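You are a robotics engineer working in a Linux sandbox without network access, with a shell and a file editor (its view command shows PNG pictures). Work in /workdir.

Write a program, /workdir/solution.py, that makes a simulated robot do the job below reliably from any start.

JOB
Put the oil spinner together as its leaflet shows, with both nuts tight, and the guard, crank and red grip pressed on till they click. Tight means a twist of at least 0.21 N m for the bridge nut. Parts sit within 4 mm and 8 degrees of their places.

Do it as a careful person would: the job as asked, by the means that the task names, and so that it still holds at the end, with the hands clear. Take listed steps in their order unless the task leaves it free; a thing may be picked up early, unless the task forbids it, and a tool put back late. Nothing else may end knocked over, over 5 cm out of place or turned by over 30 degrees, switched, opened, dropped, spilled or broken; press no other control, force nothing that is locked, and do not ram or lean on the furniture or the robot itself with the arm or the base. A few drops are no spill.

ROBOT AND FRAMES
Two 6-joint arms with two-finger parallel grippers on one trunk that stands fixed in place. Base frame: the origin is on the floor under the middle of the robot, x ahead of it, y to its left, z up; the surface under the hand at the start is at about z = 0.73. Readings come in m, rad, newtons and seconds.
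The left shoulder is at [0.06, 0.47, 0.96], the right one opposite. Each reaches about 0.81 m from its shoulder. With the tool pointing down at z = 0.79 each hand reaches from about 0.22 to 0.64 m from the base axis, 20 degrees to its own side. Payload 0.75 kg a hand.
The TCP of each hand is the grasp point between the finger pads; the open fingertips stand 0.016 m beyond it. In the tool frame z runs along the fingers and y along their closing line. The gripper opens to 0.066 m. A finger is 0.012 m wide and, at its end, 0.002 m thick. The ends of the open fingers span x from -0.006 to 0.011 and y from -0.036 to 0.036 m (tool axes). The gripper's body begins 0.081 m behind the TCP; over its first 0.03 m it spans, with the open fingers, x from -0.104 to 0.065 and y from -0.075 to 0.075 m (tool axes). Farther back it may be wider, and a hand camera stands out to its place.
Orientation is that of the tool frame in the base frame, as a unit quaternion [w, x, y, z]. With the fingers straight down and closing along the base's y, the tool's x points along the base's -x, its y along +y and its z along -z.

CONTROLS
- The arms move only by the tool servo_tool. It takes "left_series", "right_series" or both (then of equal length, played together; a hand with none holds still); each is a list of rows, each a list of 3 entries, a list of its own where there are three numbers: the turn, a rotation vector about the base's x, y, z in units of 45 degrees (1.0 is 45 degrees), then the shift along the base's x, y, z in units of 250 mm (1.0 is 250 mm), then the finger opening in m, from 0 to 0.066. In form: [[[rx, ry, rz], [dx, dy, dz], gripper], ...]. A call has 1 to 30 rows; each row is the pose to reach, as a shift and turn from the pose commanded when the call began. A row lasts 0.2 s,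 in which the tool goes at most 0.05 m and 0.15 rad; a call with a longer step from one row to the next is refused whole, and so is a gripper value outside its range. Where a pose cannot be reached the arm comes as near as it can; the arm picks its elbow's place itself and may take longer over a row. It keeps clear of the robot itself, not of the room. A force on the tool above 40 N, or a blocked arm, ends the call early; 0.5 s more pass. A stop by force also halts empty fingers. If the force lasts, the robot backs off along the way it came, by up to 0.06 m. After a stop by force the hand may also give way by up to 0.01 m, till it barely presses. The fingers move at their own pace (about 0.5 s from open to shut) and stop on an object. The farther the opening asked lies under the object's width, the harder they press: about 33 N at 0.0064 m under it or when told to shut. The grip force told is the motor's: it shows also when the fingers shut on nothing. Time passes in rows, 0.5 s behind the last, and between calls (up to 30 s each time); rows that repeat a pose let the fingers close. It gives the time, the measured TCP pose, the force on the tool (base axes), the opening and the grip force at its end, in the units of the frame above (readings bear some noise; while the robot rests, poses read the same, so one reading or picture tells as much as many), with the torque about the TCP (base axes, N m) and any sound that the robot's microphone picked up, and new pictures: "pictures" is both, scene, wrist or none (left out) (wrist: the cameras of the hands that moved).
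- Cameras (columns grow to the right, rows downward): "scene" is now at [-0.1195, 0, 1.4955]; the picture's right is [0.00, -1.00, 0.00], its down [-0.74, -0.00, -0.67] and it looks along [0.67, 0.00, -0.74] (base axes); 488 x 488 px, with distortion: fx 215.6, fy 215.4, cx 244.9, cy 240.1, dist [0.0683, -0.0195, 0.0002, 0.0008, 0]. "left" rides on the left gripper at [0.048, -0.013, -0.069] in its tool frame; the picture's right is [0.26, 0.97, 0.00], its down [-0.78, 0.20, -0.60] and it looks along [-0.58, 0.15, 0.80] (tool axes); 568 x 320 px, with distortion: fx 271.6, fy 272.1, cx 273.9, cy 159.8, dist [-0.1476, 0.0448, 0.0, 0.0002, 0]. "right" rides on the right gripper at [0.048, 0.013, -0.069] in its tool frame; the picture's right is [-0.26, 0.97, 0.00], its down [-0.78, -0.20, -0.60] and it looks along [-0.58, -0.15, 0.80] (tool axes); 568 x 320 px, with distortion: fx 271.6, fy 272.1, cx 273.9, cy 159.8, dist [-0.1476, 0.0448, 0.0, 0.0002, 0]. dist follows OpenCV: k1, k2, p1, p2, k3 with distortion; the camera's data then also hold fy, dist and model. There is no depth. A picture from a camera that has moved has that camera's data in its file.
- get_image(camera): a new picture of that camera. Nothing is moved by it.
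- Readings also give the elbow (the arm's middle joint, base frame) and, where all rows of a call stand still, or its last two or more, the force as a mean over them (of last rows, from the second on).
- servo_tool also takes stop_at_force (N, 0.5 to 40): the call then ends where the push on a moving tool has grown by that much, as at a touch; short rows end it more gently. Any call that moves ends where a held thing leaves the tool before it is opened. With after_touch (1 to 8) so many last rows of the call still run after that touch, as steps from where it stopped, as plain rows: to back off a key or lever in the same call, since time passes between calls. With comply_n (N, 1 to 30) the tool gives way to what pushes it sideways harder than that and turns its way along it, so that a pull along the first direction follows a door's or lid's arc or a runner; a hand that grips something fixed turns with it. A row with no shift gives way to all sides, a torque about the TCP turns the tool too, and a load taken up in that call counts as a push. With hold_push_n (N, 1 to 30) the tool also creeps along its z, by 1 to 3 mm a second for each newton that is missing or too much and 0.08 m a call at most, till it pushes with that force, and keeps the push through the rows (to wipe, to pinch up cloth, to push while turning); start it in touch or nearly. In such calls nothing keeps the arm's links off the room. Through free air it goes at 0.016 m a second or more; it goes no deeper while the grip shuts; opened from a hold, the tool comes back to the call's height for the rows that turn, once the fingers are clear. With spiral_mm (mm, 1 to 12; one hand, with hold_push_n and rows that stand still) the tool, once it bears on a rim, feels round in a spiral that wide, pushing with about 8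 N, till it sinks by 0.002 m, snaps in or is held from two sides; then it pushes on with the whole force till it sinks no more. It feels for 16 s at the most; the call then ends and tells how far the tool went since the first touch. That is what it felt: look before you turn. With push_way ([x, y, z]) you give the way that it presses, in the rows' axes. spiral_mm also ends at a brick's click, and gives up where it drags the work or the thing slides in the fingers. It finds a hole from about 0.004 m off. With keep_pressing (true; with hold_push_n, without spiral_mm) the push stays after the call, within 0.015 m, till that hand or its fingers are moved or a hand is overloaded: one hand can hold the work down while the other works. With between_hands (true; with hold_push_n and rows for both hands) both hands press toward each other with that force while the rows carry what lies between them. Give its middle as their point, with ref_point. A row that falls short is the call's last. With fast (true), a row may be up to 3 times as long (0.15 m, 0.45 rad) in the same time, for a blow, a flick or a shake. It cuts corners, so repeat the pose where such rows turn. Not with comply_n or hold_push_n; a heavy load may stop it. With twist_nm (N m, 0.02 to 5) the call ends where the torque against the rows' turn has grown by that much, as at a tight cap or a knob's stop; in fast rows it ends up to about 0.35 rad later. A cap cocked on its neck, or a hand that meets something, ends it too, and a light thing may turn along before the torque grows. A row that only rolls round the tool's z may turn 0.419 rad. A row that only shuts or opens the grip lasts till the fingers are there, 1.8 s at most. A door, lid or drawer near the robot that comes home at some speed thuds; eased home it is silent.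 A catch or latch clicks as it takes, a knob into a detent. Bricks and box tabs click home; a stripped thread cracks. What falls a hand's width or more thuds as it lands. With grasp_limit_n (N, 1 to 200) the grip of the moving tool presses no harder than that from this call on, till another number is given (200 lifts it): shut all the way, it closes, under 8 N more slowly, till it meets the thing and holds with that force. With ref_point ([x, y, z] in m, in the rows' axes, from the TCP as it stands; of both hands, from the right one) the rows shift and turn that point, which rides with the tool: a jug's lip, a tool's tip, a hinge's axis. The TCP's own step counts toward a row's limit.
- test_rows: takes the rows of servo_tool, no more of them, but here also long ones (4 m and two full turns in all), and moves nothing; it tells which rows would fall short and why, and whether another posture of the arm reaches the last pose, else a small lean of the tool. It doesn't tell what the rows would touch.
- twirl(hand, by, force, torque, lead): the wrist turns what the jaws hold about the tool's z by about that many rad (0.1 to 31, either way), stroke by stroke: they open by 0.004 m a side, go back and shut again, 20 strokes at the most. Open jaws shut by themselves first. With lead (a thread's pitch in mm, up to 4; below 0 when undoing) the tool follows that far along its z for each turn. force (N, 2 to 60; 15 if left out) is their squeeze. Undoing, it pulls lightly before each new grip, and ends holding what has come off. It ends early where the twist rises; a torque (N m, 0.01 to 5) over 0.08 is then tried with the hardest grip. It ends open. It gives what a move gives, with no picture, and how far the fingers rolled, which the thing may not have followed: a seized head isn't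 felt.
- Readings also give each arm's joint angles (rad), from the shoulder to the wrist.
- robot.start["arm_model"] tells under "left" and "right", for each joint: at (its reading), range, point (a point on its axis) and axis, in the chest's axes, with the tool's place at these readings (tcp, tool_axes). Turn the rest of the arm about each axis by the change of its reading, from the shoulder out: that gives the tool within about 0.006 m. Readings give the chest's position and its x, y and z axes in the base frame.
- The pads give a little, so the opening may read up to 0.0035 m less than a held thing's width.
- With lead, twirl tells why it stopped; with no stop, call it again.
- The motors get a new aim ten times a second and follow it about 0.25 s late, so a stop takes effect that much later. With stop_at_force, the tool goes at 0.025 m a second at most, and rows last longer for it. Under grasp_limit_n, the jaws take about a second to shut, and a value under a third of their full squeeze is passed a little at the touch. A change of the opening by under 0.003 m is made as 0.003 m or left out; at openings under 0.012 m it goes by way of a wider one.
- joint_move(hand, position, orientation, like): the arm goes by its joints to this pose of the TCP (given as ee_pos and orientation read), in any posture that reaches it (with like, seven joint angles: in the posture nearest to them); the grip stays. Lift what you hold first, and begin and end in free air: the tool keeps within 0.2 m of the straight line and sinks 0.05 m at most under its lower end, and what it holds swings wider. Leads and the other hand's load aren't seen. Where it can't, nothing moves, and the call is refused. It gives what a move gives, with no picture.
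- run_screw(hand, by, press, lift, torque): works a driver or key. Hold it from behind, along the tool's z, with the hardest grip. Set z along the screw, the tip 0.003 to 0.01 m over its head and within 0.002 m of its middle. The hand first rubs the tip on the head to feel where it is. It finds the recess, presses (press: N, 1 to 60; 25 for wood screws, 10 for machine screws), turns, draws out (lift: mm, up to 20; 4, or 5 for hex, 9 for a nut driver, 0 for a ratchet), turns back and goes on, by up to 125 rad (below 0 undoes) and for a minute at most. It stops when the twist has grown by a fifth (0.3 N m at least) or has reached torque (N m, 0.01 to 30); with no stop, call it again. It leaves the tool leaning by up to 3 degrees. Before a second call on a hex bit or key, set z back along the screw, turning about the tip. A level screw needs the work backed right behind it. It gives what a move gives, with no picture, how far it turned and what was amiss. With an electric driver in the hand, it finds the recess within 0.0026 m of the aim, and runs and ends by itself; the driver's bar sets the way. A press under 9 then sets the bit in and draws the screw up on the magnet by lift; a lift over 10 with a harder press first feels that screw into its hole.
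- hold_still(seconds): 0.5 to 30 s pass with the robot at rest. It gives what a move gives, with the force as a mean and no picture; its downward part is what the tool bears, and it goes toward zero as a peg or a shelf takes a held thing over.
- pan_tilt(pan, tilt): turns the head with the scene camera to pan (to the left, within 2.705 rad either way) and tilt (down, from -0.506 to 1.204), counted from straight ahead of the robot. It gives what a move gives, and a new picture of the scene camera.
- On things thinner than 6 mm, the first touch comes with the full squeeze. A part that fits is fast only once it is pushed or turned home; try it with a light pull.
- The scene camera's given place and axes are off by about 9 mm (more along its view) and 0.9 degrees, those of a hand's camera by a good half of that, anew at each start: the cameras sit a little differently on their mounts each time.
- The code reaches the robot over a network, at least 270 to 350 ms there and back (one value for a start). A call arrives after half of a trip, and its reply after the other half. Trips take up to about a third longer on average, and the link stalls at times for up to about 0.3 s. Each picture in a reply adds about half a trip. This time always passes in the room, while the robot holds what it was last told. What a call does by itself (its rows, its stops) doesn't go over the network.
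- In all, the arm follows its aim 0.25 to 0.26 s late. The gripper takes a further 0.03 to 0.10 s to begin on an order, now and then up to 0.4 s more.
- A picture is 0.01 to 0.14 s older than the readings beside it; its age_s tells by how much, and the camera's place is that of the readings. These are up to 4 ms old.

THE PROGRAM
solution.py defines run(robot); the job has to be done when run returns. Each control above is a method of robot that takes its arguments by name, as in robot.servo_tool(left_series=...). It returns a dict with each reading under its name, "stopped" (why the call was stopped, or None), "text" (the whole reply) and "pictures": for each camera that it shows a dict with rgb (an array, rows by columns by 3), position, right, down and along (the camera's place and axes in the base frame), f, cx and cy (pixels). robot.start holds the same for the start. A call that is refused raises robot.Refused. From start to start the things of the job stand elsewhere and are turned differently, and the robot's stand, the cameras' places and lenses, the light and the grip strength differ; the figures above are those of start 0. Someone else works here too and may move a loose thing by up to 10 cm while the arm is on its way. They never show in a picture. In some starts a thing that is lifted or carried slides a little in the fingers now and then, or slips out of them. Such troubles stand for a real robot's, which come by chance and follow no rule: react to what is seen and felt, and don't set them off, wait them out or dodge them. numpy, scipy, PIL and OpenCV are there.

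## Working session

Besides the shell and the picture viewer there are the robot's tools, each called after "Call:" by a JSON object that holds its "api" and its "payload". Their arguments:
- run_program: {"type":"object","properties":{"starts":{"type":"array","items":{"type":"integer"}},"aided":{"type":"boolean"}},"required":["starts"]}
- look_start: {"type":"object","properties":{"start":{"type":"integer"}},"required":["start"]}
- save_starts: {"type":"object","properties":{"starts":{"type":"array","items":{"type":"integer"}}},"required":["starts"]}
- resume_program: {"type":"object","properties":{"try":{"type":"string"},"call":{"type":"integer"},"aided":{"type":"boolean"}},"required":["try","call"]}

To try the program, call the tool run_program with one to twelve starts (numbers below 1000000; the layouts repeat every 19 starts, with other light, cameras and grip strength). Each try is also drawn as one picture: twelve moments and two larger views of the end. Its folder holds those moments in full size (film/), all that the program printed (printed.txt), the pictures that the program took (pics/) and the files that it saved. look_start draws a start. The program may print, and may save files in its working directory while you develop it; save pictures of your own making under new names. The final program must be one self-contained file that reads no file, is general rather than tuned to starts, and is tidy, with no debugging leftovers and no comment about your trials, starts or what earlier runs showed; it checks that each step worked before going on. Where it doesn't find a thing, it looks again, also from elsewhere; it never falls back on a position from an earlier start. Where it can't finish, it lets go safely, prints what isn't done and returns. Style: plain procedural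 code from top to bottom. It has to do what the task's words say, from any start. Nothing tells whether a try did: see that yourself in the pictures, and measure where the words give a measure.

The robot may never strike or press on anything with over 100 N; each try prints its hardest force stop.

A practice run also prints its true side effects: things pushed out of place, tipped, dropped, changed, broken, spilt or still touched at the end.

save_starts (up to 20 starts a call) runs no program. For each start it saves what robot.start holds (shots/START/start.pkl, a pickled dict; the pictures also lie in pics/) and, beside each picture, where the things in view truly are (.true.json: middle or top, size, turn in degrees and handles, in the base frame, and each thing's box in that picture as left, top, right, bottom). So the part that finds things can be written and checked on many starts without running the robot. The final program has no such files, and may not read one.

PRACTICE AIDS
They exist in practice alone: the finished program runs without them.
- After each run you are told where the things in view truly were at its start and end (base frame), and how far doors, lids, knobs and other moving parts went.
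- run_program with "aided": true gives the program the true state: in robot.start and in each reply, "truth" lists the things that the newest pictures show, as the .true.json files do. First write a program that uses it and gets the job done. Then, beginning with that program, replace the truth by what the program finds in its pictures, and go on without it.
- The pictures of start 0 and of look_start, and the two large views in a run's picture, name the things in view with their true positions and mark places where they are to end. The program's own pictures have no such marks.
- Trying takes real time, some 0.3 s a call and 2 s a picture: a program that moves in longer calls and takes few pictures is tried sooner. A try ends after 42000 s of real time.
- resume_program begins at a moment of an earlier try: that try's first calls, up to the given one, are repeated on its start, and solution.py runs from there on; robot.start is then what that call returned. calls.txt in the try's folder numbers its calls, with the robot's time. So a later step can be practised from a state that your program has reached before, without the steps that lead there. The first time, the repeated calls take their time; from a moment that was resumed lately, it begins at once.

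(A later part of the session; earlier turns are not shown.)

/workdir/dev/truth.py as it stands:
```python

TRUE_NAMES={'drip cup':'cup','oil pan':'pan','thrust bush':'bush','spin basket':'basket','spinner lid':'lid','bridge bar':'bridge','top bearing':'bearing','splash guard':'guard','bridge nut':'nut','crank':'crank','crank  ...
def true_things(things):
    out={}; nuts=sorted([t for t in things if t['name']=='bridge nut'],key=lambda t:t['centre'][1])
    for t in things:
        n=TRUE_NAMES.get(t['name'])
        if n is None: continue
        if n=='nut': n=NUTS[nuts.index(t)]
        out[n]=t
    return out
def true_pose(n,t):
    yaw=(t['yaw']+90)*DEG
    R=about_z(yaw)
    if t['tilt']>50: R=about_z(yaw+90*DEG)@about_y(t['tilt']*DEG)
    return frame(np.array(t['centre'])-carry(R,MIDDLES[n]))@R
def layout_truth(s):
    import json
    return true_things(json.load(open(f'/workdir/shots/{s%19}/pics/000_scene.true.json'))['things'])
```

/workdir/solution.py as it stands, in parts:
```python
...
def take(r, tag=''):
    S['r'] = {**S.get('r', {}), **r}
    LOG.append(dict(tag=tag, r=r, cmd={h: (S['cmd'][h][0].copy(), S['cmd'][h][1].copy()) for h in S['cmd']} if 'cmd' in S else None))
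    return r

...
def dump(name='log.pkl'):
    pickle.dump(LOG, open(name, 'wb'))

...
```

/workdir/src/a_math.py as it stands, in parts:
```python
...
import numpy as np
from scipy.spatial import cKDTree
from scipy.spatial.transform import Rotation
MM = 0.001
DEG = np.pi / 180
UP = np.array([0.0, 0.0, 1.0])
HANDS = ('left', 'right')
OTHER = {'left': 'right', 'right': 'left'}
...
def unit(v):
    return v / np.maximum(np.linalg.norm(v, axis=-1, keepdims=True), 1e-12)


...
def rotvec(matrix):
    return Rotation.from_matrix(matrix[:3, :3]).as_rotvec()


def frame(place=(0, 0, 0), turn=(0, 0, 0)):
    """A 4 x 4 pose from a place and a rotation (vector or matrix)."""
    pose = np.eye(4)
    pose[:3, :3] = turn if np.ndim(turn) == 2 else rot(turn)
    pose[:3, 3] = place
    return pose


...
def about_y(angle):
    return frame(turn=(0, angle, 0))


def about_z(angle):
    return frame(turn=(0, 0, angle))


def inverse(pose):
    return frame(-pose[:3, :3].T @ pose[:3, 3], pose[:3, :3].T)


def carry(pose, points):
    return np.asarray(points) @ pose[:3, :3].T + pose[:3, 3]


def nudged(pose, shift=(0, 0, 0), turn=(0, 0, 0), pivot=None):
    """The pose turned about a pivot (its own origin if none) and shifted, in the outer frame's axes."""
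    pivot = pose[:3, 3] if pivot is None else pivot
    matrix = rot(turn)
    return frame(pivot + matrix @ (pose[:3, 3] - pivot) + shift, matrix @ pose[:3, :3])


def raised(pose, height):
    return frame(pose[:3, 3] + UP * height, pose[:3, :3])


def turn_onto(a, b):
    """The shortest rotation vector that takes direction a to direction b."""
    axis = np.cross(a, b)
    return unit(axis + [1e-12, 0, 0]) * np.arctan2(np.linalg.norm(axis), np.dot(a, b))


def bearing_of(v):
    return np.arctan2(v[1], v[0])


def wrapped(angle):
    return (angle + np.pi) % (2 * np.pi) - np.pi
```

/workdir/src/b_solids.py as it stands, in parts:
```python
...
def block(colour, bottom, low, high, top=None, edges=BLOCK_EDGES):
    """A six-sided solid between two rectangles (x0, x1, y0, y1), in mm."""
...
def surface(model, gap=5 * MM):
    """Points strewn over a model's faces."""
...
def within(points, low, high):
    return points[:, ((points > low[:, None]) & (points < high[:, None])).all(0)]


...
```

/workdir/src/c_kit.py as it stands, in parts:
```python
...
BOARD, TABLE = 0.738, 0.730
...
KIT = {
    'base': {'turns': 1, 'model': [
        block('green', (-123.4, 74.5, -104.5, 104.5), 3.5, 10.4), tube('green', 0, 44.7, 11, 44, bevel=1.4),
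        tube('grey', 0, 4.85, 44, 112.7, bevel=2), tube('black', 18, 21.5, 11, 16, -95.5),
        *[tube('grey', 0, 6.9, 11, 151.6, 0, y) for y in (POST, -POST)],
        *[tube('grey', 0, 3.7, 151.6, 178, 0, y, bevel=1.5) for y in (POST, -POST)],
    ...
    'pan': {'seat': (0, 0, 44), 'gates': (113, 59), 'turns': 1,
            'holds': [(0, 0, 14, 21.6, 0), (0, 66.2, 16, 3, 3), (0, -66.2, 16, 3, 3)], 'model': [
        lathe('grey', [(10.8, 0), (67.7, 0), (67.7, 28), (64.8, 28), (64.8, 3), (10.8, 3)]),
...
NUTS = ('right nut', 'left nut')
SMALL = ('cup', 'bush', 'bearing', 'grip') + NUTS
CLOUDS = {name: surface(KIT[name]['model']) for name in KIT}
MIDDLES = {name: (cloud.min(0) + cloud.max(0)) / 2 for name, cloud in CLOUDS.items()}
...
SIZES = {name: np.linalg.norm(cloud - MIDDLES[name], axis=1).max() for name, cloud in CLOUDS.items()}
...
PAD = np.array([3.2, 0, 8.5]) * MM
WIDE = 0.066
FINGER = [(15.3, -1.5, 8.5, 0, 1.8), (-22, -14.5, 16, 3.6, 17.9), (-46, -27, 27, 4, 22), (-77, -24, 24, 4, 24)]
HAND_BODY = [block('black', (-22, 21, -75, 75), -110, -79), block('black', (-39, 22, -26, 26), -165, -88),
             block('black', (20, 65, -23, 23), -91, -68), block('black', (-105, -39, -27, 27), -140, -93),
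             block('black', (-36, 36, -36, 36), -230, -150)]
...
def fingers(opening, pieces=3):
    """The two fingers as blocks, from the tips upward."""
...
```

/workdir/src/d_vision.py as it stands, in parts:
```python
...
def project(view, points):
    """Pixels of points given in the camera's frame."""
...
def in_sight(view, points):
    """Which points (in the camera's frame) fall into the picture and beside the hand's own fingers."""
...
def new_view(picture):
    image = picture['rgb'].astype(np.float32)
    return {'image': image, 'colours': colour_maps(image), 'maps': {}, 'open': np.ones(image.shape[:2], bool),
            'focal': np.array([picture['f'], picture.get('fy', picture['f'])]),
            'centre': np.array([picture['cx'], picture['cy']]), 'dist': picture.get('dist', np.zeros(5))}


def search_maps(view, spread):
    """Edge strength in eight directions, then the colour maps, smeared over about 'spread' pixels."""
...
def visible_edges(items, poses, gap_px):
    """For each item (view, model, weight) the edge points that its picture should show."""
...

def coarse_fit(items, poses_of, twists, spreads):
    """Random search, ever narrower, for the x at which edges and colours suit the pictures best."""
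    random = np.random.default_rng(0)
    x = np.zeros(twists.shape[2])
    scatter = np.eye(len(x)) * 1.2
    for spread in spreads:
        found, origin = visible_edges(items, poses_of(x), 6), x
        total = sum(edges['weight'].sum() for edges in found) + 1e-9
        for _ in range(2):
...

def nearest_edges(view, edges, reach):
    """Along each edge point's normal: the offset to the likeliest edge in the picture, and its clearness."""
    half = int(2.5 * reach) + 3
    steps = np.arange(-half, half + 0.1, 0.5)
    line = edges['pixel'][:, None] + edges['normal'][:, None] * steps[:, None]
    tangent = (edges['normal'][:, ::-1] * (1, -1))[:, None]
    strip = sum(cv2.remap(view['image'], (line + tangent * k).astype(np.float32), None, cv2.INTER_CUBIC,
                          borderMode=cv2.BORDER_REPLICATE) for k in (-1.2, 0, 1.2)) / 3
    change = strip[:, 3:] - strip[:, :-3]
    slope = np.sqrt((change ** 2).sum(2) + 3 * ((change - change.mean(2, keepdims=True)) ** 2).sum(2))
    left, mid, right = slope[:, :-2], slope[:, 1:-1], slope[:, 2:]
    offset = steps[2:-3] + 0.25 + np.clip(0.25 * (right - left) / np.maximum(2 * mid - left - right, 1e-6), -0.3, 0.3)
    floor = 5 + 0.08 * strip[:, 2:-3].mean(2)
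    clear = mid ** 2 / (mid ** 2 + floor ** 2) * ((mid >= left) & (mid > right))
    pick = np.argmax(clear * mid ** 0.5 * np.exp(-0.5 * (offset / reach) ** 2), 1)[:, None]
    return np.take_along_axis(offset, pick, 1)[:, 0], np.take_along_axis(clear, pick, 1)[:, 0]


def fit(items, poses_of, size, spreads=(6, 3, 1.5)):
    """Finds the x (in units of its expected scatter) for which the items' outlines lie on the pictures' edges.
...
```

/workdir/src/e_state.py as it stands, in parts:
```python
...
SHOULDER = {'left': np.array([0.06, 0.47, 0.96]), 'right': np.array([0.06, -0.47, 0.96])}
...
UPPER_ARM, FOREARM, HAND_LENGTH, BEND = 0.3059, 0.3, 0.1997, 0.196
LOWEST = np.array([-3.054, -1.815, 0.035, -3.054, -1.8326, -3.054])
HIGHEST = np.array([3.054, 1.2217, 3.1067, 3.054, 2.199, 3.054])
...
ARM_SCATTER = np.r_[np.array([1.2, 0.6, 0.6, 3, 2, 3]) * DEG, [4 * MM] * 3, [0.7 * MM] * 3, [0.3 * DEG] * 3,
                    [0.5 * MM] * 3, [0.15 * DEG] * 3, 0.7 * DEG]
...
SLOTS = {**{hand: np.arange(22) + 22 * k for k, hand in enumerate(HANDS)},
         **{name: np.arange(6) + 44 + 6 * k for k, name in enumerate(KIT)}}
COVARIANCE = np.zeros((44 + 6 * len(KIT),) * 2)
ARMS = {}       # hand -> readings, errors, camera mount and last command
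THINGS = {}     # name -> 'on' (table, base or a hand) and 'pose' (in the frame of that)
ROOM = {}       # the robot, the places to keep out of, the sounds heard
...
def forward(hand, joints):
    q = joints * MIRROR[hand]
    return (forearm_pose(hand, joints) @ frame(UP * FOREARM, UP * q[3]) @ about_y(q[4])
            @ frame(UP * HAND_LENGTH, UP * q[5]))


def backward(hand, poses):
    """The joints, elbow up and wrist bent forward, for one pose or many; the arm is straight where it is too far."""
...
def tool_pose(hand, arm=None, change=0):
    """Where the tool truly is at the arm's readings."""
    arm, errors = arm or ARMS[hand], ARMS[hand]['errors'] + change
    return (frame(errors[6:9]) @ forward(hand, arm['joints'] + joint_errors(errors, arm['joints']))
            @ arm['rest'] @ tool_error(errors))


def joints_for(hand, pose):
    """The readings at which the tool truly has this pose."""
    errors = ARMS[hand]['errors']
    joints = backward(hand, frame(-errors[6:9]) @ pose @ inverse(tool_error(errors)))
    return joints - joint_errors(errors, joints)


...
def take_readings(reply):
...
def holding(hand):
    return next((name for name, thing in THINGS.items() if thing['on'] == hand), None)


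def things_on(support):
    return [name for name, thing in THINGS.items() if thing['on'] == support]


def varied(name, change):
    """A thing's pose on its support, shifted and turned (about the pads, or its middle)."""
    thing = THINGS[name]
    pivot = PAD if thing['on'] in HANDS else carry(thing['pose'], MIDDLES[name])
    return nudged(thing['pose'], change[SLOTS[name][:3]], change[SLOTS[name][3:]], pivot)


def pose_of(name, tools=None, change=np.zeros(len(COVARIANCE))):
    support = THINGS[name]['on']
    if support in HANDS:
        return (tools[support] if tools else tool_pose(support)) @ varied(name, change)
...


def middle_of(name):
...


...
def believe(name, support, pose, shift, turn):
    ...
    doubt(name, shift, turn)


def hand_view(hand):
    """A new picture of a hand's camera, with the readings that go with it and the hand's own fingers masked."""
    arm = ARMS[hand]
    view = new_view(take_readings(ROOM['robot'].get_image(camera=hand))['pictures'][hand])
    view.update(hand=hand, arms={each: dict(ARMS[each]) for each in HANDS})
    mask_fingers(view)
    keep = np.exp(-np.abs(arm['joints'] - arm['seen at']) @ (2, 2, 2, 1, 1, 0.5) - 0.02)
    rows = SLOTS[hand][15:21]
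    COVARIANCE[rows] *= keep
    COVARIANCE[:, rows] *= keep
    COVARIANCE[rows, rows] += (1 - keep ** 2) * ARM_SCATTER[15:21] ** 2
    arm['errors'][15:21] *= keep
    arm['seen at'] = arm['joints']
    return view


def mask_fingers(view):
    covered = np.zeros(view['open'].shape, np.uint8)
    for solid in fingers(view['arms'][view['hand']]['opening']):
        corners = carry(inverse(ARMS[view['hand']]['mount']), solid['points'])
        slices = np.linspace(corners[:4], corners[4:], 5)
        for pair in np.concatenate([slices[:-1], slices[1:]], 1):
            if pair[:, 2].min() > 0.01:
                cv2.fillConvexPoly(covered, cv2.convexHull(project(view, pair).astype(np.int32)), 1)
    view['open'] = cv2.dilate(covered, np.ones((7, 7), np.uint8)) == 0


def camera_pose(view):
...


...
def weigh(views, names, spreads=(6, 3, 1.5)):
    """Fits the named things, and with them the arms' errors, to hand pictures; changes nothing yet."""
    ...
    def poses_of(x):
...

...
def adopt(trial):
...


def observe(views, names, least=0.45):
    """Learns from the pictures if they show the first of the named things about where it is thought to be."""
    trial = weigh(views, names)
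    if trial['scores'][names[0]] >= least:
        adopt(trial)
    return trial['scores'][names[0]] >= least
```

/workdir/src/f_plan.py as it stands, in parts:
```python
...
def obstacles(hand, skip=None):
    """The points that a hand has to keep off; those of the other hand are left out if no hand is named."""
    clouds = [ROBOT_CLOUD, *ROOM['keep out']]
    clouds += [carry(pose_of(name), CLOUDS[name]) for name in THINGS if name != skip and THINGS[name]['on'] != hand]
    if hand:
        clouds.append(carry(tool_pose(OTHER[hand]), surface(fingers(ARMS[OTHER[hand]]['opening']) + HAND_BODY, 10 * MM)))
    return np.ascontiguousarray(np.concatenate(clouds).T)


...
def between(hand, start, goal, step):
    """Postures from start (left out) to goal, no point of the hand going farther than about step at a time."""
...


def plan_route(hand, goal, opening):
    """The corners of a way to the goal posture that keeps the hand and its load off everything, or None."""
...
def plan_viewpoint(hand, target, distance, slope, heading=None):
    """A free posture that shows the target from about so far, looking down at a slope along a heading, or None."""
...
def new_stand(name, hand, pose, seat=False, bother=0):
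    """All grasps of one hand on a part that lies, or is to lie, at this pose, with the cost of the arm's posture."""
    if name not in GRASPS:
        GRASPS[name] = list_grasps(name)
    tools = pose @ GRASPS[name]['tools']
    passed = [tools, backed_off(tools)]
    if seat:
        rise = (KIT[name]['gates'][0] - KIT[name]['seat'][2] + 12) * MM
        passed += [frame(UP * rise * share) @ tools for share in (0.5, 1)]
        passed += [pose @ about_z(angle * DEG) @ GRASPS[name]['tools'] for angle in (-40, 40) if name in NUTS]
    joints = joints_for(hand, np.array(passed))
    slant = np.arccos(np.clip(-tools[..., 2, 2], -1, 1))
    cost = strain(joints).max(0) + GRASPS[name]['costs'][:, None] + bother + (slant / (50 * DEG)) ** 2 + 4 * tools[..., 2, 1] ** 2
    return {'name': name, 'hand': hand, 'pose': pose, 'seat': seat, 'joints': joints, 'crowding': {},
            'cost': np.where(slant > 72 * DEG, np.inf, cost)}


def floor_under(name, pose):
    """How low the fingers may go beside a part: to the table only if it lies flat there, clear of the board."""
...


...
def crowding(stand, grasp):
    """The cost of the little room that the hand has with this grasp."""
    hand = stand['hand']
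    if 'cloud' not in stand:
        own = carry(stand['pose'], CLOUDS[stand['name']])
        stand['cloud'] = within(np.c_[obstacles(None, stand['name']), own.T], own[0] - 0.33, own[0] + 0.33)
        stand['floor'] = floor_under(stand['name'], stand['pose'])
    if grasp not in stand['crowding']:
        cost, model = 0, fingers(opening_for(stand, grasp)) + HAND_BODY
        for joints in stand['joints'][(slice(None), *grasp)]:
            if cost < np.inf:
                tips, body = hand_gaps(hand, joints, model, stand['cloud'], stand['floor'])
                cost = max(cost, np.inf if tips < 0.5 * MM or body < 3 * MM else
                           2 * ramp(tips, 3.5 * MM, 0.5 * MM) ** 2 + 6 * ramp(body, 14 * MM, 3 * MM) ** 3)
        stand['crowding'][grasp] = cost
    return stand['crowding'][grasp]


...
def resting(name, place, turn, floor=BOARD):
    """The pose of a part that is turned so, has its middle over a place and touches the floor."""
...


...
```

View /workdir/tmp/v.png

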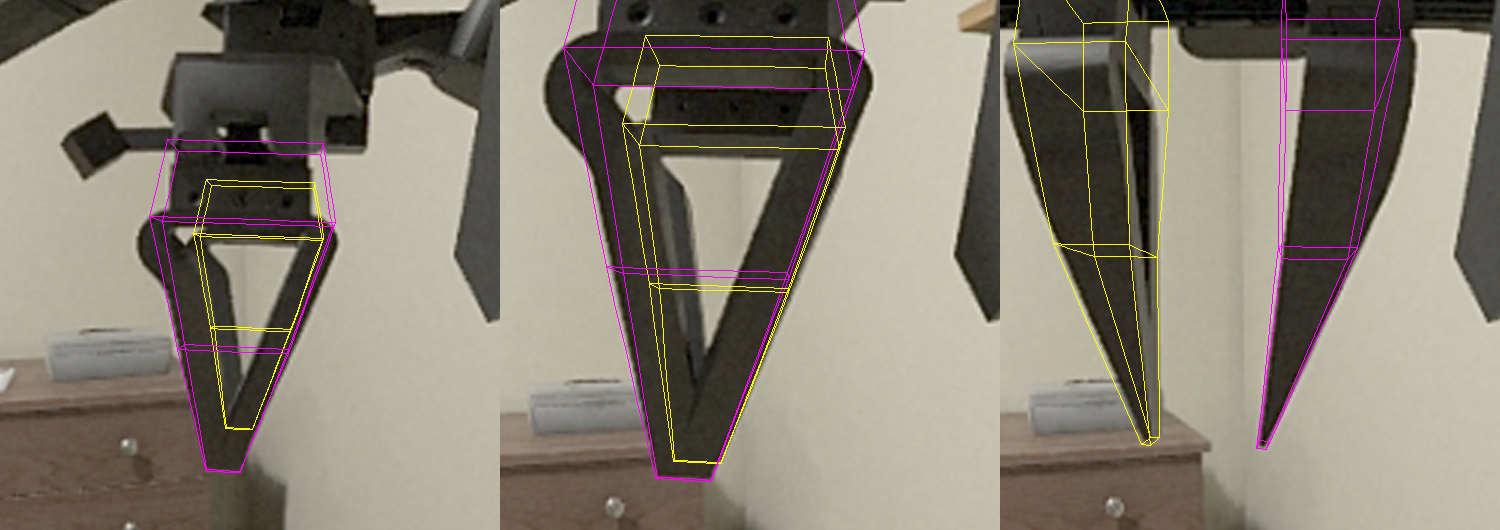

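```bash
cd /workdir && python - <<'EOF'
s=open('/workdir/src/c_kit.py').read()
s=s.replace("(-46, -27, 27, 4, 22), (-79","XX").replace("(-46, -27, 27, 4, 22), (-77, -24, 24, 4, 24)","(-48, -26, 28, 4, 26), (-79, -26, 26, 4, 26)")
s=s.replace("[(0, 0, 14, 21.6, 0), ","[(0, 0, 14, 21.6, 0), (0, 0, 16, 21.6, 0.8), ")
open('/workdir/src/c_kit.py','w').write(s)
s=open('/workdir/src/f_plan.py').read()
s=s.replace("""    return {'name': name, 'hand': hand, 'pose': pose, 'seat': seat, 'joints': joints, 'crowding': {},
            'cost': np.where(slant > 72 * DEG, np.inf, cost)}""","""    floor = floor_under(name, pose)
    lowest = (tools[..., 2, :3] @ HAND_CORNERS.T).min(-1) + tools[..., 2, 3]
    return {'name': name, 'hand': hand, 'pose': pose, 'seat': seat, 'joints': joints, 'floor': floor, 'crowding': {},
            'cost': np.where((slant > 72 * DEG) | (lowest < floor + 0.5 * MM), np.inf, cost)}""")
s=s.replace("""        stand['floor'] = floor_under(stand['name'], stand['pose'])
""","")
s=s.replace("""        own = carry(stand['pose'], CLOUDS[stand['name']])
        stand['cloud'] = within(np.c_[obstacles(None, stand['name']), own.T], own[0] - 0.33, own[0] + 0.33)""","""        own = carry(stand['pose'], CLOUDS[stand['name']])[:0 if stand['seat'] else None]
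        place = stand['pose'][:3, 3]
        stand['cloud'] = within(np.c_[obstacles(None, stand['name']), own.T], place - 0.33, place + 0.33)""")
open('/workdir/src/f_plan.py','w').write(s)
open('/workdir/src/c_kit.py','a').write('''

HAND_CORNERS = np.concatenate([solid['points'] for solid in fingers(0) + HAND_BODY])
''')

s=open('/workdir/src/d_vision.py').read()
a=s.index("def coarse_fit"); b=s.index("def nearest_edges")
s=s[:a]+'''def suitability(view, edges, moves, spread):
    """How well an outline suits the picture's edges and colours after each of some small moves (6 x n)."""
    maps = search_maps(view, spread)
    height, width = maps.shape[1:]
    u, v = [edges['pixel'][:, k, None].astype(np.float32) + 0.5
            + edges['slope'][:, k].astype(np.float32) @ moves.astype(np.float32) for k in (0, 1)]
    direction = np.round(np.arctan2(*edges['normal'].T[::-1]) / (np.pi / 8)).astype(int) % 8
    total = 0
    for layer, side, gain in ((direction, 0, 1.0), (8 + edges['colour'], -1, 0.5), (8 + edges['colour'], 1, -0.3)):
        step = (edges['normal'] * side * (1.5 + 0.5 * spread)).astype(np.float32)
        index = (np.clip(u + step[:, :1], 0, width - 1).astype(np.int32)
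                 + width * (np.clip(v + step[:, 1:], 0, height - 1).astype(np.int32) + height * layer[:, None]))
        total = total + gain * edges['weight'].astype(np.float32) @ maps.take(index)
    return total


def coarse_fit(items, poses_of, twists, spreads):
    """Random search, ever narrower, for the x at which edges and colours suit the pictures best."""
    random = np.random.default_rng(0)
    x = np.zeros(twists.shape[2])
    scatter = np.eye(len(x)) * 1.2
    for spread in spreads:
        found, origin = visible_edges(items, poses_of(x), 6), x
        amount = sum(edges['weight'].sum() for edges in found) + 1e-9
        for _ in range(2):
            tries = x + random.standard_normal((700, len(x))) @ scatter.T
            tries[0] = x
            score = sum(suitability(item[0], edges, twist @ (tries - origin).T, spread) / amount
                        for item, edges, twist in zip(items, found, twists) if len(edges['pixel']))
            best = tries[np.argsort(0.002 * (tries ** 2).sum(1) - score)[:30]]
            x = best[:6].mean(0)
            scatter = np.linalg.cholesky(0.8 * (best - x).T @ (best - x) / 30 + 0.2 * scatter @ scatter.T)
    return x


'''+s[b:]
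open('/workdir/src/d_vision.py','w').write(s)

s=open('/workdir/src/e_state.py').read()
a=s.index("def hand_view"); b=s.index("def mask_fingers")
s=s[:a]+'''def hand_view(hand):
    """A new picture of a hand's camera, with the readings that go with it and the hand's own fingers masked."""
    view = new_view(ROOM['robot'].get_image(camera=hand)['pictures'][hand])
    view.update(hand=hand, arms={each: dict(ARMS[each]) for each in HANDS})
    mask_fingers(view)
    return view


def scene_view():
    picture = ROOM['robot'].get_image(camera='scene')['pictures']['scene']
    left, _, right = np.linalg.svd(np.stack([picture['right'], picture['down'], picture['along']], 1))
    return {**new_view(picture), 'pose': frame(picture['position'], left @ right)}


def forget_postures(view):
    """Lets what was learnt of the tools' passing errors fade by how far the arms have moved since."""
    for hand, arm in ARMS.items():
        joints, rows = view['arms'][hand]['joints'], SLOTS[hand][15:21]
        keep = np.exp(-np.abs(joints - arm['seen at']) @ (2, 2, 2, 1, 1, 0.5) - 0.02)
        COVARIANCE[rows] *= keep
        COVARIANCE[:, rows] *= keep
        COVARIANCE[rows, rows] += (1 - keep ** 2) * ARM_SCATTER[15:21] ** 2
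        arm['errors'][15:21] *= keep
        arm['seen at'] = joints


'''+s[b:]
a=s.index("def observe")
s=s[:a]+'''def observe(views, names, least=0.45, spreads=(6, 3, 1.5)):
    """Learns from the pictures if they show the first of the named things about where it is thought to be."""
    forget_postures(views[-1])
    trial = weigh(views, names, spreads)
    if trial['scores'][names[0]] >= least:
        adopt(trial)
    return trial['scores'][names[0]] >= least
'''
open('/workdir/src/e_state.py','w').write(s)
EOF
cat > src/g_motion.py <<'EOF'


# ---------------------------------------------------------------- moving the soft arms

FRICTION = np.array([2, 10, 7, 3, 3, 3]) * 0.001        # rad by which a turning joint trails its command
STIFFNESS = np.array([150, 250, 235, 72, 70, 25.0])     # N m per rad
PARKED = {hand: frame((0.3, SHOULDER[hand][1] * 1.1, 1.08), (0, 170 * DEG, 0)) for hand in HANDS}


def jacobian(hand, joints):
    """The tool's shift and turn for each joint's turn."""
    pose = forward(hand, joints)
    moved = [forward(hand, joints + step) for step in np.eye(6) * 1e-5]
    return np.array([np.r_[m[:3, 3] - pose[:3, 3], rotvec(m[:3, :3] @ pose[:3, :3].T)] for m in moved]).T / 1e-5


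def sag(hand, joints):
    """How far the joints' commands lie from where the arm's weight lets them rest."""
    slopes, pose = jacobian(hand, joints), forward(hand, joints)
    tipping = np.cross(slopes[3:].T, pose[:3, 2])[:, 2]
    return np.r_[0, 0.04 * (slopes[2, 1] - HAND_LENGTH * tipping[1]), -0.012, 0.009 * tipping[3:]]


def send(hand, aims, rest=2, **options):
    """Plays joint commands as rows of the tool, and lets the arm come to rest on the last."""
    arm, aims, reply = ARMS[hand], list(aims) + [aims[-1]] * rest, None
    for first in range(0, len(aims), 30):
        start, rows = forward(hand, arm['aim']), []
        for aim in aims[first:first + 30]:
            arm['aim'] = np.clip(aim, np.r_[LOWEST[:2], BEND + 0.1, LOWEST[3:]] + 0.01, HIGHEST - 0.01)
            pose = forward(hand, arm['aim'])
            rows.append([list(rotvec(pose[:3, :3] @ start[:3, :3].T) / (45 * DEG)),
                         list((pose[:3, 3] - start[:3, 3]) / 0.25), float(np.clip(arm['grip'], 0, WIDE))])
        reply = take_readings(ROOM['robot'].servo_tool(**{hand + '_series': rows}, **options))
        ROOM['clicks'] += reply['text'].count('click')
        if reply['stopped'] or any('out of reach' in key for key in reply):
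            arm['aim'] = arm['joints']
            raise RuntimeError(f"the {hand} arm stopped short: {reply['stopped'] or 'out of reach'}")
    return reply


def travel(hand, goal, opening=None):
    """Takes the hand through free air to a posture, slowly near both ends."""
    arm = ARMS[hand]
    route = None if goal is None else plan_route(hand, goal, max(arm['opening'], opening or 0))
    if route is None:
        raise RuntimeError(f'the {hand} hand has no free way')
    fine = np.array([arm['joints']] + [joints for a, b in zip([arm['joints']] + route, route)
                                       for joints in between(hand, a, b, 4 * MM) + [b] * 3 * (b is not goal)])
    fastest, k, aims = 6 if holding(hand) else 7, 0, []
    while k < len(fine) - 1:
        ahead = k + int(np.clip(min(2 + k / 2, (len(fine) - k) / 2), 1, fastest))
        aims.append(fine[ahead] + sag(hand, fine[ahead]) + FRICTION * np.tanh((fine[ahead] - fine[k]) / 0.003))
        k = ahead
    arm['grip'] = arm['grip'] if opening is None else opening
    send(hand, [aim for a, b in zip([arm['aim']] + aims, aims) for aim in between(hand, a, b, 38 * MM)])


def park(hand):
    """Takes the hand out of the way; a move by the joints then sets its command to a known pose."""
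    joints = backward(hand, PARKED[hand])
    if 'base' in THINGS and np.abs(ARMS[hand]['joints'] - joints).max() > 0.05:
        travel(hand, joints)
    x, y, z, w = Rotation.from_matrix(PARKED[hand][:3, :3]).as_quat()
    take_readings(ROOM['robot'].joint_move(hand=hand, position=list(PARKED[hand][:3, 3]), orientation=[w, x, y, z],
                                           like=list(np.insert(joints, 2, 0))))
    ARMS[hand]['aim'] = joints


def steer(hand, pose, gain=1.0):
    """Moves the command by what the tool still lacks to the pose."""
    aim = ARMS[hand]['aim']
    send(hand, between(hand, aim, aim + gain * (joints_for(hand, pose) - joints_for(hand, tool_pose(hand))), 5 * MM))


def miss(hand, pose, point):
    """By how much a point that rides with the tool is off, and by what angle the tool is."""
    now = tool_pose(hand)
    return carry(now, point) - carry(pose, point), np.linalg.norm(rotvec(now @ inverse(pose)))


def settle(hand, pose, tolerance=0.8 * MM, point=PAD):
    for _ in range(14):
        shift, turn = miss(hand, pose, point)
        worst = max(np.hypot(*shift[:2]), abs(shift[2]) / 2, turn * 0.07) / tolerance
        if worst < 1:
            return
        steer(hand, pose, 1.0 if worst > 1.6 else 0.7)


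def glide(hand, pose, step=6 * MM):
    """Goes straight to a pose near by, making up after each step for what the joints trailed."""
    start = tool_pose(hand)
    shift, turn = pose[:3, 3] - start[:3, 3], rotvec(pose @ inverse(start))
    count = int(max(np.linalg.norm(shift), 0.08 * np.linalg.norm(turn)) / step) + 1
    for share in np.arange(1, count + 1) / count:
        steer(hand, nudged(start, shift * share, turn * share))


def lower(hand, pose, point=PAD, slack=0.0, step=2.5 * MM, push=9):
    """Goes straight down to a pose till it is there or bears on something; returns the height that is left.

    Within slack the hand is left to follow a guide sideways.
    """
    heights = []
    for _ in range(70):
        shift = miss(hand, pose, point)[0]
        heights.append(shift[2])
        borne = len(heights) > 3 and heights[-3] - shift[2] < 0.7 * MM and ARMS[hand]['force'][2] > push
        if shift[2] < 0.6 * MM or borne or ARMS[hand]['force'][2] > push + 10:
            break
        aside = unit(shift[:2]) * min(np.hypot(*shift[:2]), slack)
        steer(hand, frame((*aside, max(shift[2] - step, -0.5 * MM))) @ pose)
    return heights[-1]


def set_grip(hand, opening):
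    ARMS[hand]['grip'] = opening
    send(hand, [ARMS[hand]['aim']], 3)
EOF
cat > src/h_find.py <<'EOF'


# ---------------------------------------------------------------- finding things

def spot(name, views, count=5):
    """Poses on the table, best first, in which the pictures seem to show a thing that is not yet known."""
    cell, side = 4 * MM, 15
    offsets = (np.indices((side, side)).reshape(2, -1) - side // 2) * cell
    moves = np.r_[offsets, np.zeros((4, side * side))]
    yaws = np.arange(0, 360 / max(KIT[name]['turns'], 1), {'base': 15, 'bridge': 7.5, 'crank': 20}.get(name, 360)) * DEG
    xs, ys = np.arange(0.2, 0.86, side * cell), np.arange(-0.69, 0.72, side * cell)
    scores = np.zeros((len(views), len(yaws), len(xs), side, len(ys), side), np.float32)
    colour = COLOURS.index(KIT[name]['model'][0]['colour'])
    for k, view in enumerate(views):
        eye = inverse(camera_pose(view))
        for i, j in np.ndindex(len(xs), len(ys)):
            probes = carry(eye, np.c_[offsets.T + (xs[i], ys[j]), np.full(side * side, BOARD + 10 * MM)])
            u, v = project(view, probes[in_sight(view, probes)]).astype(int).T
            if view['colours'][colour, v, u].sum() < 2:
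                continue
            for n, yaw in enumerate(yaws):
                pose = eye @ resting(name, (xs[i], ys[j]), about_z(yaw))
                edges = visible_edges([(view, KIT[name]['model'], 1)], [pose], 5)[0]
                expected = SIZES[name] * view['focal'][0] / np.linalg.norm(pose[:3, 3])
                scores[k, n, i, :, j] = (suitability(view, edges, moves, 3).reshape(side, side)
                                         / max(edges['weight'].sum(), 0.8 * expected))
    scores = maximum_filter(scores.reshape(len(views), len(yaws), len(xs) * side, -1), (1, 1, 2, 2))
    scores = np.sort(scores, 0)[-2:].mean(0)
    best = scores.max(0)
    grid = np.moveaxis(np.indices(best.shape), 0, -1) * cell + (xs[0], ys[0]) + offsets[:, 0]
    for other in set(things_on('table')) - {name}:
        taken = cKDTree(carry(pose_of(other), CLOUDS[other])[:, :2])
        best[taken.query(grid, distance_upper_bound=9 * MM)[0] < np.inf] = 0
    found = []
    while len(found) < count and best.max() > 0.15:
        i, j = np.unravel_index(best.argmax(), best.shape)
        found.append(resting(name, grid[i, j], about_z(yaws[scores[:, i, j].argmax()])))
        best[np.linalg.norm(grid - grid[i, j], axis=-1) < 25 * MM] = 0
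    return found


def ways_to_lie(name, guess):
    """Poses in which a thing may lie near a guess, the likeliest first, each with its scatter in mm and degrees."""
    place, yaw = carry(guess, MIDDLES[name]), bearing_of(guess[:3, 0])
    for turn in range(0, 360, 15 if name == 'pan' else 360):
        yield resting(name, place, about_z(yaw)) @ about_z(turn * DEG), (6, 6, 0.4), (0.3, 0.3, 8)
    if name in SMALL + ('crank',):
        yield resting(name, place, about_z(yaw), TABLE), (6, 6, 0.4), (0.3, 0.3, 8)
    if name == 'crank':
        yield resting(name, place, about_z(yaw)), (6, 6, 3), 10
    for tilt, count in ((180, 1), (35, 6), (80, 8), (140, 6)) if name in SMALL else ():
        for heading in np.arange(count) * 2 * np.pi / count:
            yield resting(name, place, about_z(heading) @ about_y(tilt * DEG), TABLE + 3 * MM), (6, 6, 4), 18


def recognise(name, views, guess):
    """Fits a thing in each way that it may lie near the guess, keeps the best and returns its score."""
    best = (-1, guess)
    for pose, shift, turn in ways_to_lie(name, guess):
        believe(name, 'table', pose, shift, turn)
        trial = weigh(views, [name])
        if trial['scores'][name] > best[0] + 0.01 * (name in SMALL):
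            best = (trial['scores'][name], varied(name, trial['change']))
        if best[0] > 0.8 and name != 'pan':
            break
    lay_down(name, best[1])
    return best[0]


def lay_down(name, pose, shift=2):
    """Notes a thing as lying on the table, and as lying flat if it nearly does."""
    axis = UP * np.sign(pose[2, 2])
    if abs(pose[2, 2]) > np.cos(8 * DEG):
        pose = nudged(pose, turn=turn_onto(pose[:3, 2], axis), pivot=carry(pose, MIDDLES[name]))
        foot = carry(pose, CLOUDS[name])[:, 2].min() if axis[2] < 0 else pose[2, 3]
        floor = BOARD if foot > (BOARD + TABLE) / 2 else TABLE
        believe(name, 'table', raised(pose, floor - foot), (shift, shift, 0.3), (0.3, 0.3, shift))
    else:
        believe(name, 'table', pose, shift, 4)


def look_at(hand, target, distance, slope, heading=None):
    travel(hand, plan_viewpoint(hand, np.array(target), distance, slope * DEG, heading), WIDE)
    return hand_view(hand)


def nearer_hand(place):
    return 'left' if place[1] > 0 else 'right'


def fit_mount(hand, views):
    """Finds how the camera sits on the hand from the fingers that it sees."""
    def mount(x):
        return nudged(ARMS[hand]['mount'], x[:3] * 4 * MM, x[3:] * 0.3 * DEG)
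    items = [({**view, 'open': view['open'] | True}, fingers(view['arms'][hand]['opening'], 1), 1) for view in views]
    ARMS[hand]['mount'] = mount(fit(items, lambda x: [inverse(mount(x))] * len(views), 6, (10, 6, 3, 1.5))[0])
    for view in views:
        mask_fingers(view)


def calibrate(hand):
    """Learns an arm's errors from pictures of the base from several sides; returns these pictures."""
    target = carry(pose_of('base'), (-0.025, 0, 0.05))
    heading, side = bearing_of(target - SHOULDER[hand]), np.sign(SHOULDER[hand][1])
    views = [look_at(hand, target, distance, slope, heading + side * aside * DEG) for distance, slope, aside in
             ((0.4, 50, 10), (0.34, 45, 40), (0.34, 70, 30), (0.34, 60, -35), (0.36, 40, -20), (0.45, 30, 5))]
    fit_mount(hand, views[:4])
    seen = [observe([view], ['base'], 0.5, (16, 10, 6, 3, 1.5)) for view in views]
    seen = [done or observe([view], ['base'], 0.5, (10, 6, 3, 1.5)) for done, view in zip(seen, views)]
    if sum(seen) < 4:
        raise RuntimeError(f'the {hand} camera does not make out the base')
    return views


def survey(hand):
    """Pictures from above of one hand's half of the table."""
    place, side = pose_of('base')[:3, 3], np.sign(SHOULDER[hand][1])
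    return [look_at(hand, place + (x, side * y, 0), 0.33, 65)
            for x, y in ((-0.15, 0.15), (0.0, 0.25), (0.05, 0.45), (-0.13, 0.42))]


def find(name, views):
    """Looks closely at the places where the pictures seem to show a part, till it is made out at one of them."""
    THINGS.pop(name, None)
    tried = []
    for guess in spot(name, views):
        place = carry(guess, MIDDLES[name])
        hand = nearer_hand(place)
        make_room(hand)
        heading, distance = bearing_of(place - SHOULDER[hand]), 0.11 + 1.3 * SIZES[name]
        close = [look_at(hand, place, distance, slope, heading + aside * DEG) for slope, aside in ((65, -25), (45, 25))]
        tried.append((recognise(name, close, guess), THINGS.pop(name)['pose'], close))
        if tried[-1][0] > 0.62:
            break
    score, pose, close = max(tried, key=lambda each: each[0], default=(0, None, None))
    if score < 0.45:
        raise RuntimeError(f'the {name} is not to be seen')
    lay_down(name, pose)
    for view in close:
        observe([view], [name], 0.4)


def make_room(hand):
    """Parks the other hand unless it is well on its own side."""
    other = OTHER[hand]
    if tool_pose(other)[1, 3] * np.sign(SHOULDER[other][1]) < 0.3:
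        park(other)


def wake_up(robot):
    """Parks the hands, finds the base, learns the arms' errors and finds the parts."""
    ROOM.update({'robot': robot, 'keep out': [], 'floor': BOARD + 0.13, 'clicks': 0})
    for hand in HANDS:
        side = np.sign(SHOULDER[hand][1])
        ahead = unit(np.array([-0.578, side * 0.153, 0.8015]))
        right = unit(np.cross(ahead, UP))
        mount = frame((0.0478, -side * 0.0127, -0.0695), np.stack([right, np.cross(ahead, right), ahead], 1))
        ARMS[hand] = {'errors': np.zeros(22), 'mount': mount, 'grip': WIDE, 'seen at': np.zeros(6)}
        COVARIANCE[SLOTS[hand], SLOTS[hand]] = ARM_SCATTER ** 2
    take_readings(robot.start)
    for hand in HANDS:
        park(hand)
    guesses = spot('base', [scene_view()])
    if not guesses:
        raise RuntimeError('the base is not to be seen')
    believe('base', 'table', frame((*guesses[0][:2, 3], BOARD), guesses[0][:3, :3]), (20, 20, 0.1), (0.05, 0.05, 6))
    leaflet_stand = surface([block('white', (118, 120, -260, 260), -8, 265, (208, 210, -260, 260))], 12 * MM)
    views = []
    for hand in HANDS:
        make_room(hand)
        views += calibrate(hand)
        ROOM['keep out'] = [leaflet_stand + pose_of('base')[:3, 3]]
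        views += survey(hand)
    for name in ('lid', 'basket', 'bridge', 'guard', 'pan'):
        find(name, views)
    ROOM['floor'] = BOARD
    footprints = np.concatenate([carry(pose_of(name), CLOUDS[name])[:, :2] for name in THINGS])
    ROOM['board'] = cv2.convexHull(footprints.astype(np.float32))
    for name in ('cup', 'bearing', 'bush', 'crank', 'grip') + NUTS:
        find(name, views)
EOF
sed -i 's/^from scipy.spatial import cKDTree/from scipy.ndimage import maximum_filter\nfrom scipy.spatial import cKDTree/' src/a_math.py
cat > dev/hooks.py <<'EOF'


# ================================================================ dev hooks
import pickle, time, os, traceback, copy
np.set_printoptions(precision=1, suppress=True, linewidth=220)
DEV = {'calls': [], 'views': [], 'obs': [], 'truth': {}, 'n': 0, 't0': time.time(), 'tag': '', 'log': open('log.txt', 'w')}

def note(*a):
    print(f"[{DEV['n']}]", *a, file=DEV['log'], flush=True)

class Spy:
    def __init__(s, robot): s.r = robot; s.start = robot.start; s.Refused = robot.Refused
    def __getattr__(s, k):
        def call(**kw):
            r = getattr(s.r, k)(**kw); DEV['n'] += 1
            if r.get('truth'):
                DEV['things'] = r['truth']['things'] if isinstance(r['truth'], dict) else r['truth']
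                for t in DEV['things']:
                    if t['name'] in TRUE_NAMES and t['name'] != 'bridge nut': DEV['truth'][TRUE_NAMES[t['name']]] = t
            odd = {a: b for a, b in r.items() if not a.startswith(('left_', 'right_')) and a not in ('text', 't', 'pictures', 'truth', 'taken', 'chest position', 'chest axes', 'head pan, tilt') and b}
            if odd: note('ODD', odd)
            DEV['calls'].append(dict(n=DEV['n'], k=k, tag=[f.name for f in traceback.extract_stack()[-7:-1]], r={a: b for a, b in r.items() if a not in ('pictures', 'text')}, aim={h: ARMS[h].get('aim') for h in ARMS}))
            return r
        return call

def pack(view):
    if 'id' not in view:
        view['id'] = len(DEV['views'])
        DEV['views'].append({**{k: view[k] for k in ('focal', 'centre', 'dist', 'hand', 'arms', 'pose', 'id') if k in view}, 'n': DEV['n'], 'things': DEV.get('things'),
                             'png': cv2.imencode('.png', view['image'].astype(np.uint8))[1]})
    return view['id']

def snapshot():
    return copy.deepcopy(dict(arms=ARMS, things=THINGS, cov=COVARIANCE, room={k: v for k, v in ROOM.items() if k in ('floor', 'board', 'clicks', 'leaflet')}))

def versus(name):
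    if name not in THINGS: return ''
    m = middle_of(name); t = DEV['truth'].get(name)
    if name in NUTS: t = min([t for t in DEV.get('things', []) if t['name'] == 'bridge nut'], key=lambda t: np.linalg.norm(t['centre'] - m), default=None)
    p = pose_of(name); s = f"{name}@{THINGS[name]['on']} {m * 1000} tilt {np.arccos(np.clip(p[2, 2], -1, 1)) / DEG:.1f}"
    if KIT[name]['turns']: s += f" yaw {bearing_of(p[:3, 0]) / DEG:.1f}"
    if t: s += f" | err {(m - t['centre']) * 1000} T{t['tilt']} Y{wrapped((t['yaw'] + 90) * DEG) / DEG:.0f}"
    return s

def hook(f):
    g = globals()[f.__name__[2:]]
    globals()[f.__name__[2:]] = lambda *a, **k: f(g, *a, **k)

@hook
def h_hand_view(g, hand):
    v = g(hand); pack(v); return v
@hook
def h_scene_view(g):
    v = g(); pack(v); return v
@hook
def h_weigh(g, *a, **k):
    DEV['trial'] = g(*a, **k); return DEV['trial']
@hook
def h_observe(g, views, names, *a, **k):
    before = snapshot(); t = time.time(); ok = g(views, names, *a, **k); tr = DEV['trial']
    DEV['obs'].append(dict(f='observe', views=[pack(v) for v in views], names=list(names), a=a, k=k, before=before, after=snapshot(), change=tr['change'], ok=ok))
    note(f"obs{len(DEV['obs']) - 1}", ''.join(v['hand'][0] for v in views), 'ok' if ok else 'FAIL', ' '.join(f'{n}:{s:.2f}' for n, s in tr['scores'].items()), f"x2={tr['surprise']:.0f} {time.time() - t:.1f}s", versus(names[0]))
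    return ok
@hook
def h_recognise(g, name, views, guess):
    before = snapshot(); t = time.time(); s = g(name, views, guess)
    DEV['obs'].append(dict(f='recognise', views=[pack(v) for v in views], names=[name], guess=guess, before=before, after=snapshot(), ok=True))
    note(f"obs{len(DEV['obs']) - 1} recognise {s:.2f} {time.time() - t:.1f}s", versus(name)); return s
@hook
def h_spot(g, name, views, *a):
    before = snapshot(); t = time.time(); r = g(name, views, *a)
    DEV['obs'].append(dict(f='spot', views=[pack(v) for v in views], names=[name], before=before, after=before, ok=True))
    note(f"obs{len(DEV['obs']) - 1} spot {name} {time.time() - t:.1f}s", *[carry(p, MIDDLES[name])[:2] * 1000 for p in r]); return r

def dev_run(robot, job):
    try:
        job(Spy(robot))
    except Exception:
        print(traceback.format_exc()[-700:]); note(traceback.format_exc())
    finally:
        pickle.dump({k: DEV[k] for k in ('calls', 'views', 'obs')}, open('dev.pkl', 'wb'))
        print(f"real {time.time() - DEV['t0']:.0f}s")
EOF
cat > dev/mk.sh <<'EOF'
#!/bin/bash
cd /workdir && cat src/*.py dev/truth.py dev/hooks.py dev/$1.py > solution.py && python -m py_compile solution.py && rm -rf __pycache__
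EOF
chmod +x dev/mk.sh
cat > dev/j_find.py <<'EOF'

def run(robot):
    dev_run(robot, wake_up)
EOF
dev/mk.sh j_find; OMP_NUM_THREADS=1 python dev/t_plan.py 13 15 18 | grep -E "layout|bearing|pan"
```

```text
layout 13 [0.583 0.02 ] []
 bearing 4.7s L[2.9 az139 t40 b1.21 g18 k1.5][2.6 az-120 t40 b1.24 g27 k1.5] via [0.475 0.249] -0.2 L[1.5 az60 t50 b1.18 g17 k0.0][3.0 az-80 t50 b0.48 g10 k0.0]
layout 15 [ 0.533 -0.03 ] []
 pan 0.4s L[1.5 az-100 t40 b1.82 g10 k0.0][2.8 az-10 t40 b0.41 g16 k0.0]
 bearing 4.7s L[2.9 az129 t40 b1.20 g18 k1.5][2.6 az-150 t40 b1.11 g27 k1.5] via [0.349 0.085] -0.2 R[1.2 az30 t45 b1.20 g25 k0.0][1.8 az90 t55 b0.82 g10 k0.0]
layout 18 [ 0.582 -0.03 ] []
 pan 2.6s L[5.3 az-160 t35 b1.23 g8 k3.0][5.7 az-70 t35 b0.36 g15 k3.0]
 bearing 6.5s L[3.1 az-64 t40 b1.24 g18 k1.5][2.6 az-90 t40 b1.60 g27 k1.5] via [0.39 0.09] -0.2 R[1.6 az90 t50 b1.12 g17 k0.0][2.5 az80 t50 b0.55 g10 k0.0]
```

Call:
{"api": "run_program", "payload": {"starts": [0], "aided": true}}

```text
start 0: the program ran to its end; ended at 431 s after 137 calls; force stops 0; side effects: filler sleeve tipped; filler spout tipped; filler sleeve was pushed out of place; filler spout was pushed out of place; picture: runs/013_start0/film.png
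truly, at the start (base frame, m): drip cup middle [0.434, 0.447, 0.751], turned 114.0 degrees; oil pan middle [0.273, 0.248, 0.752], turned -180.0 degrees; thrust bush middle [0.32, 0.446, 0.745], turned 177.0 degrees; spin basket middle [0.239, -0.172, 0.797], turned -167.0 degrees; spinner lid middle [0.443, -0.195, 0.75], turned -90.0 degrees; bridge bar middle [0.238, 0.02, 0.744], turned -90.0 degrees; top bearing middle [0.497, 0.422, 0.748], turned -14.0 degrees; splash guard middle [0.438, 0.265, 0.771], turned 81.0 degrees; bridge nut middle [0.248, -0.305, 0.745], turned -90.0 degrees; bridge nut middle [0.299, -0.417, 0.742], turned -20.0 degrees; crank middle [0.317, -0.289, 0.752], turned 147.0 degrees; crank grip middle [0.517, -0.344, 0.749], turned 26.0 degrees; spinner base middle [0.409, 0.02, 0.827], turned -90.0 degrees; beige work board middle [0.358, 0.02, 0.738], turned -90.0 degrees; spinner leaflet middle [0.662, 0.054, 0.863], turned -91.0 degrees
truly, at the end (base frame, m): drip cup middle [0.434, 0.447, 0.751], turned 114.0 degrees; oil pan middle [0.273, 0.248, 0.752], turned -180.0 degrees; thrust bush middle [0.32, 0.446, 0.745], turned 177.0 degrees; spin basket middle [0.239, -0.172, 0.797], turned -167.0 degrees; spinner lid middle [0.443, -0.195, 0.75], turned -90.0 degrees; bridge bar middle [0.238, 0.02, 0.744], turned -90.0 degrees; top bearing middle [0.497, 0.422, 0.748], turned -14.0 degrees; splash guard middle [0.438, 0.265, 0.771], turned 81.0 degrees; bridge nut middle [0.248, -0.305, 0.745], turned -90.0 degrees; bridge nut middle [0.299, -0.417, 0.742], turned -20.0 degrees; crank middle [0.317, -0.289, 0.752], turned 147.0 degrees; crank grip middle [0.517, -0.344, 0.749], turned 26.0 degrees; bag spout middle [0.474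, -0.536, 0.751], turned -26.0 degrees; spacer sleeve middle [0.556, -0.647, 0.761], turned -119.0 degrees; ring arm middle [0.453, -0.702, 0.738], turned 0.0 degrees; filling stand base middle [0.588, -0.7, 0.819], turned -90.0 degrees
real 371s
```

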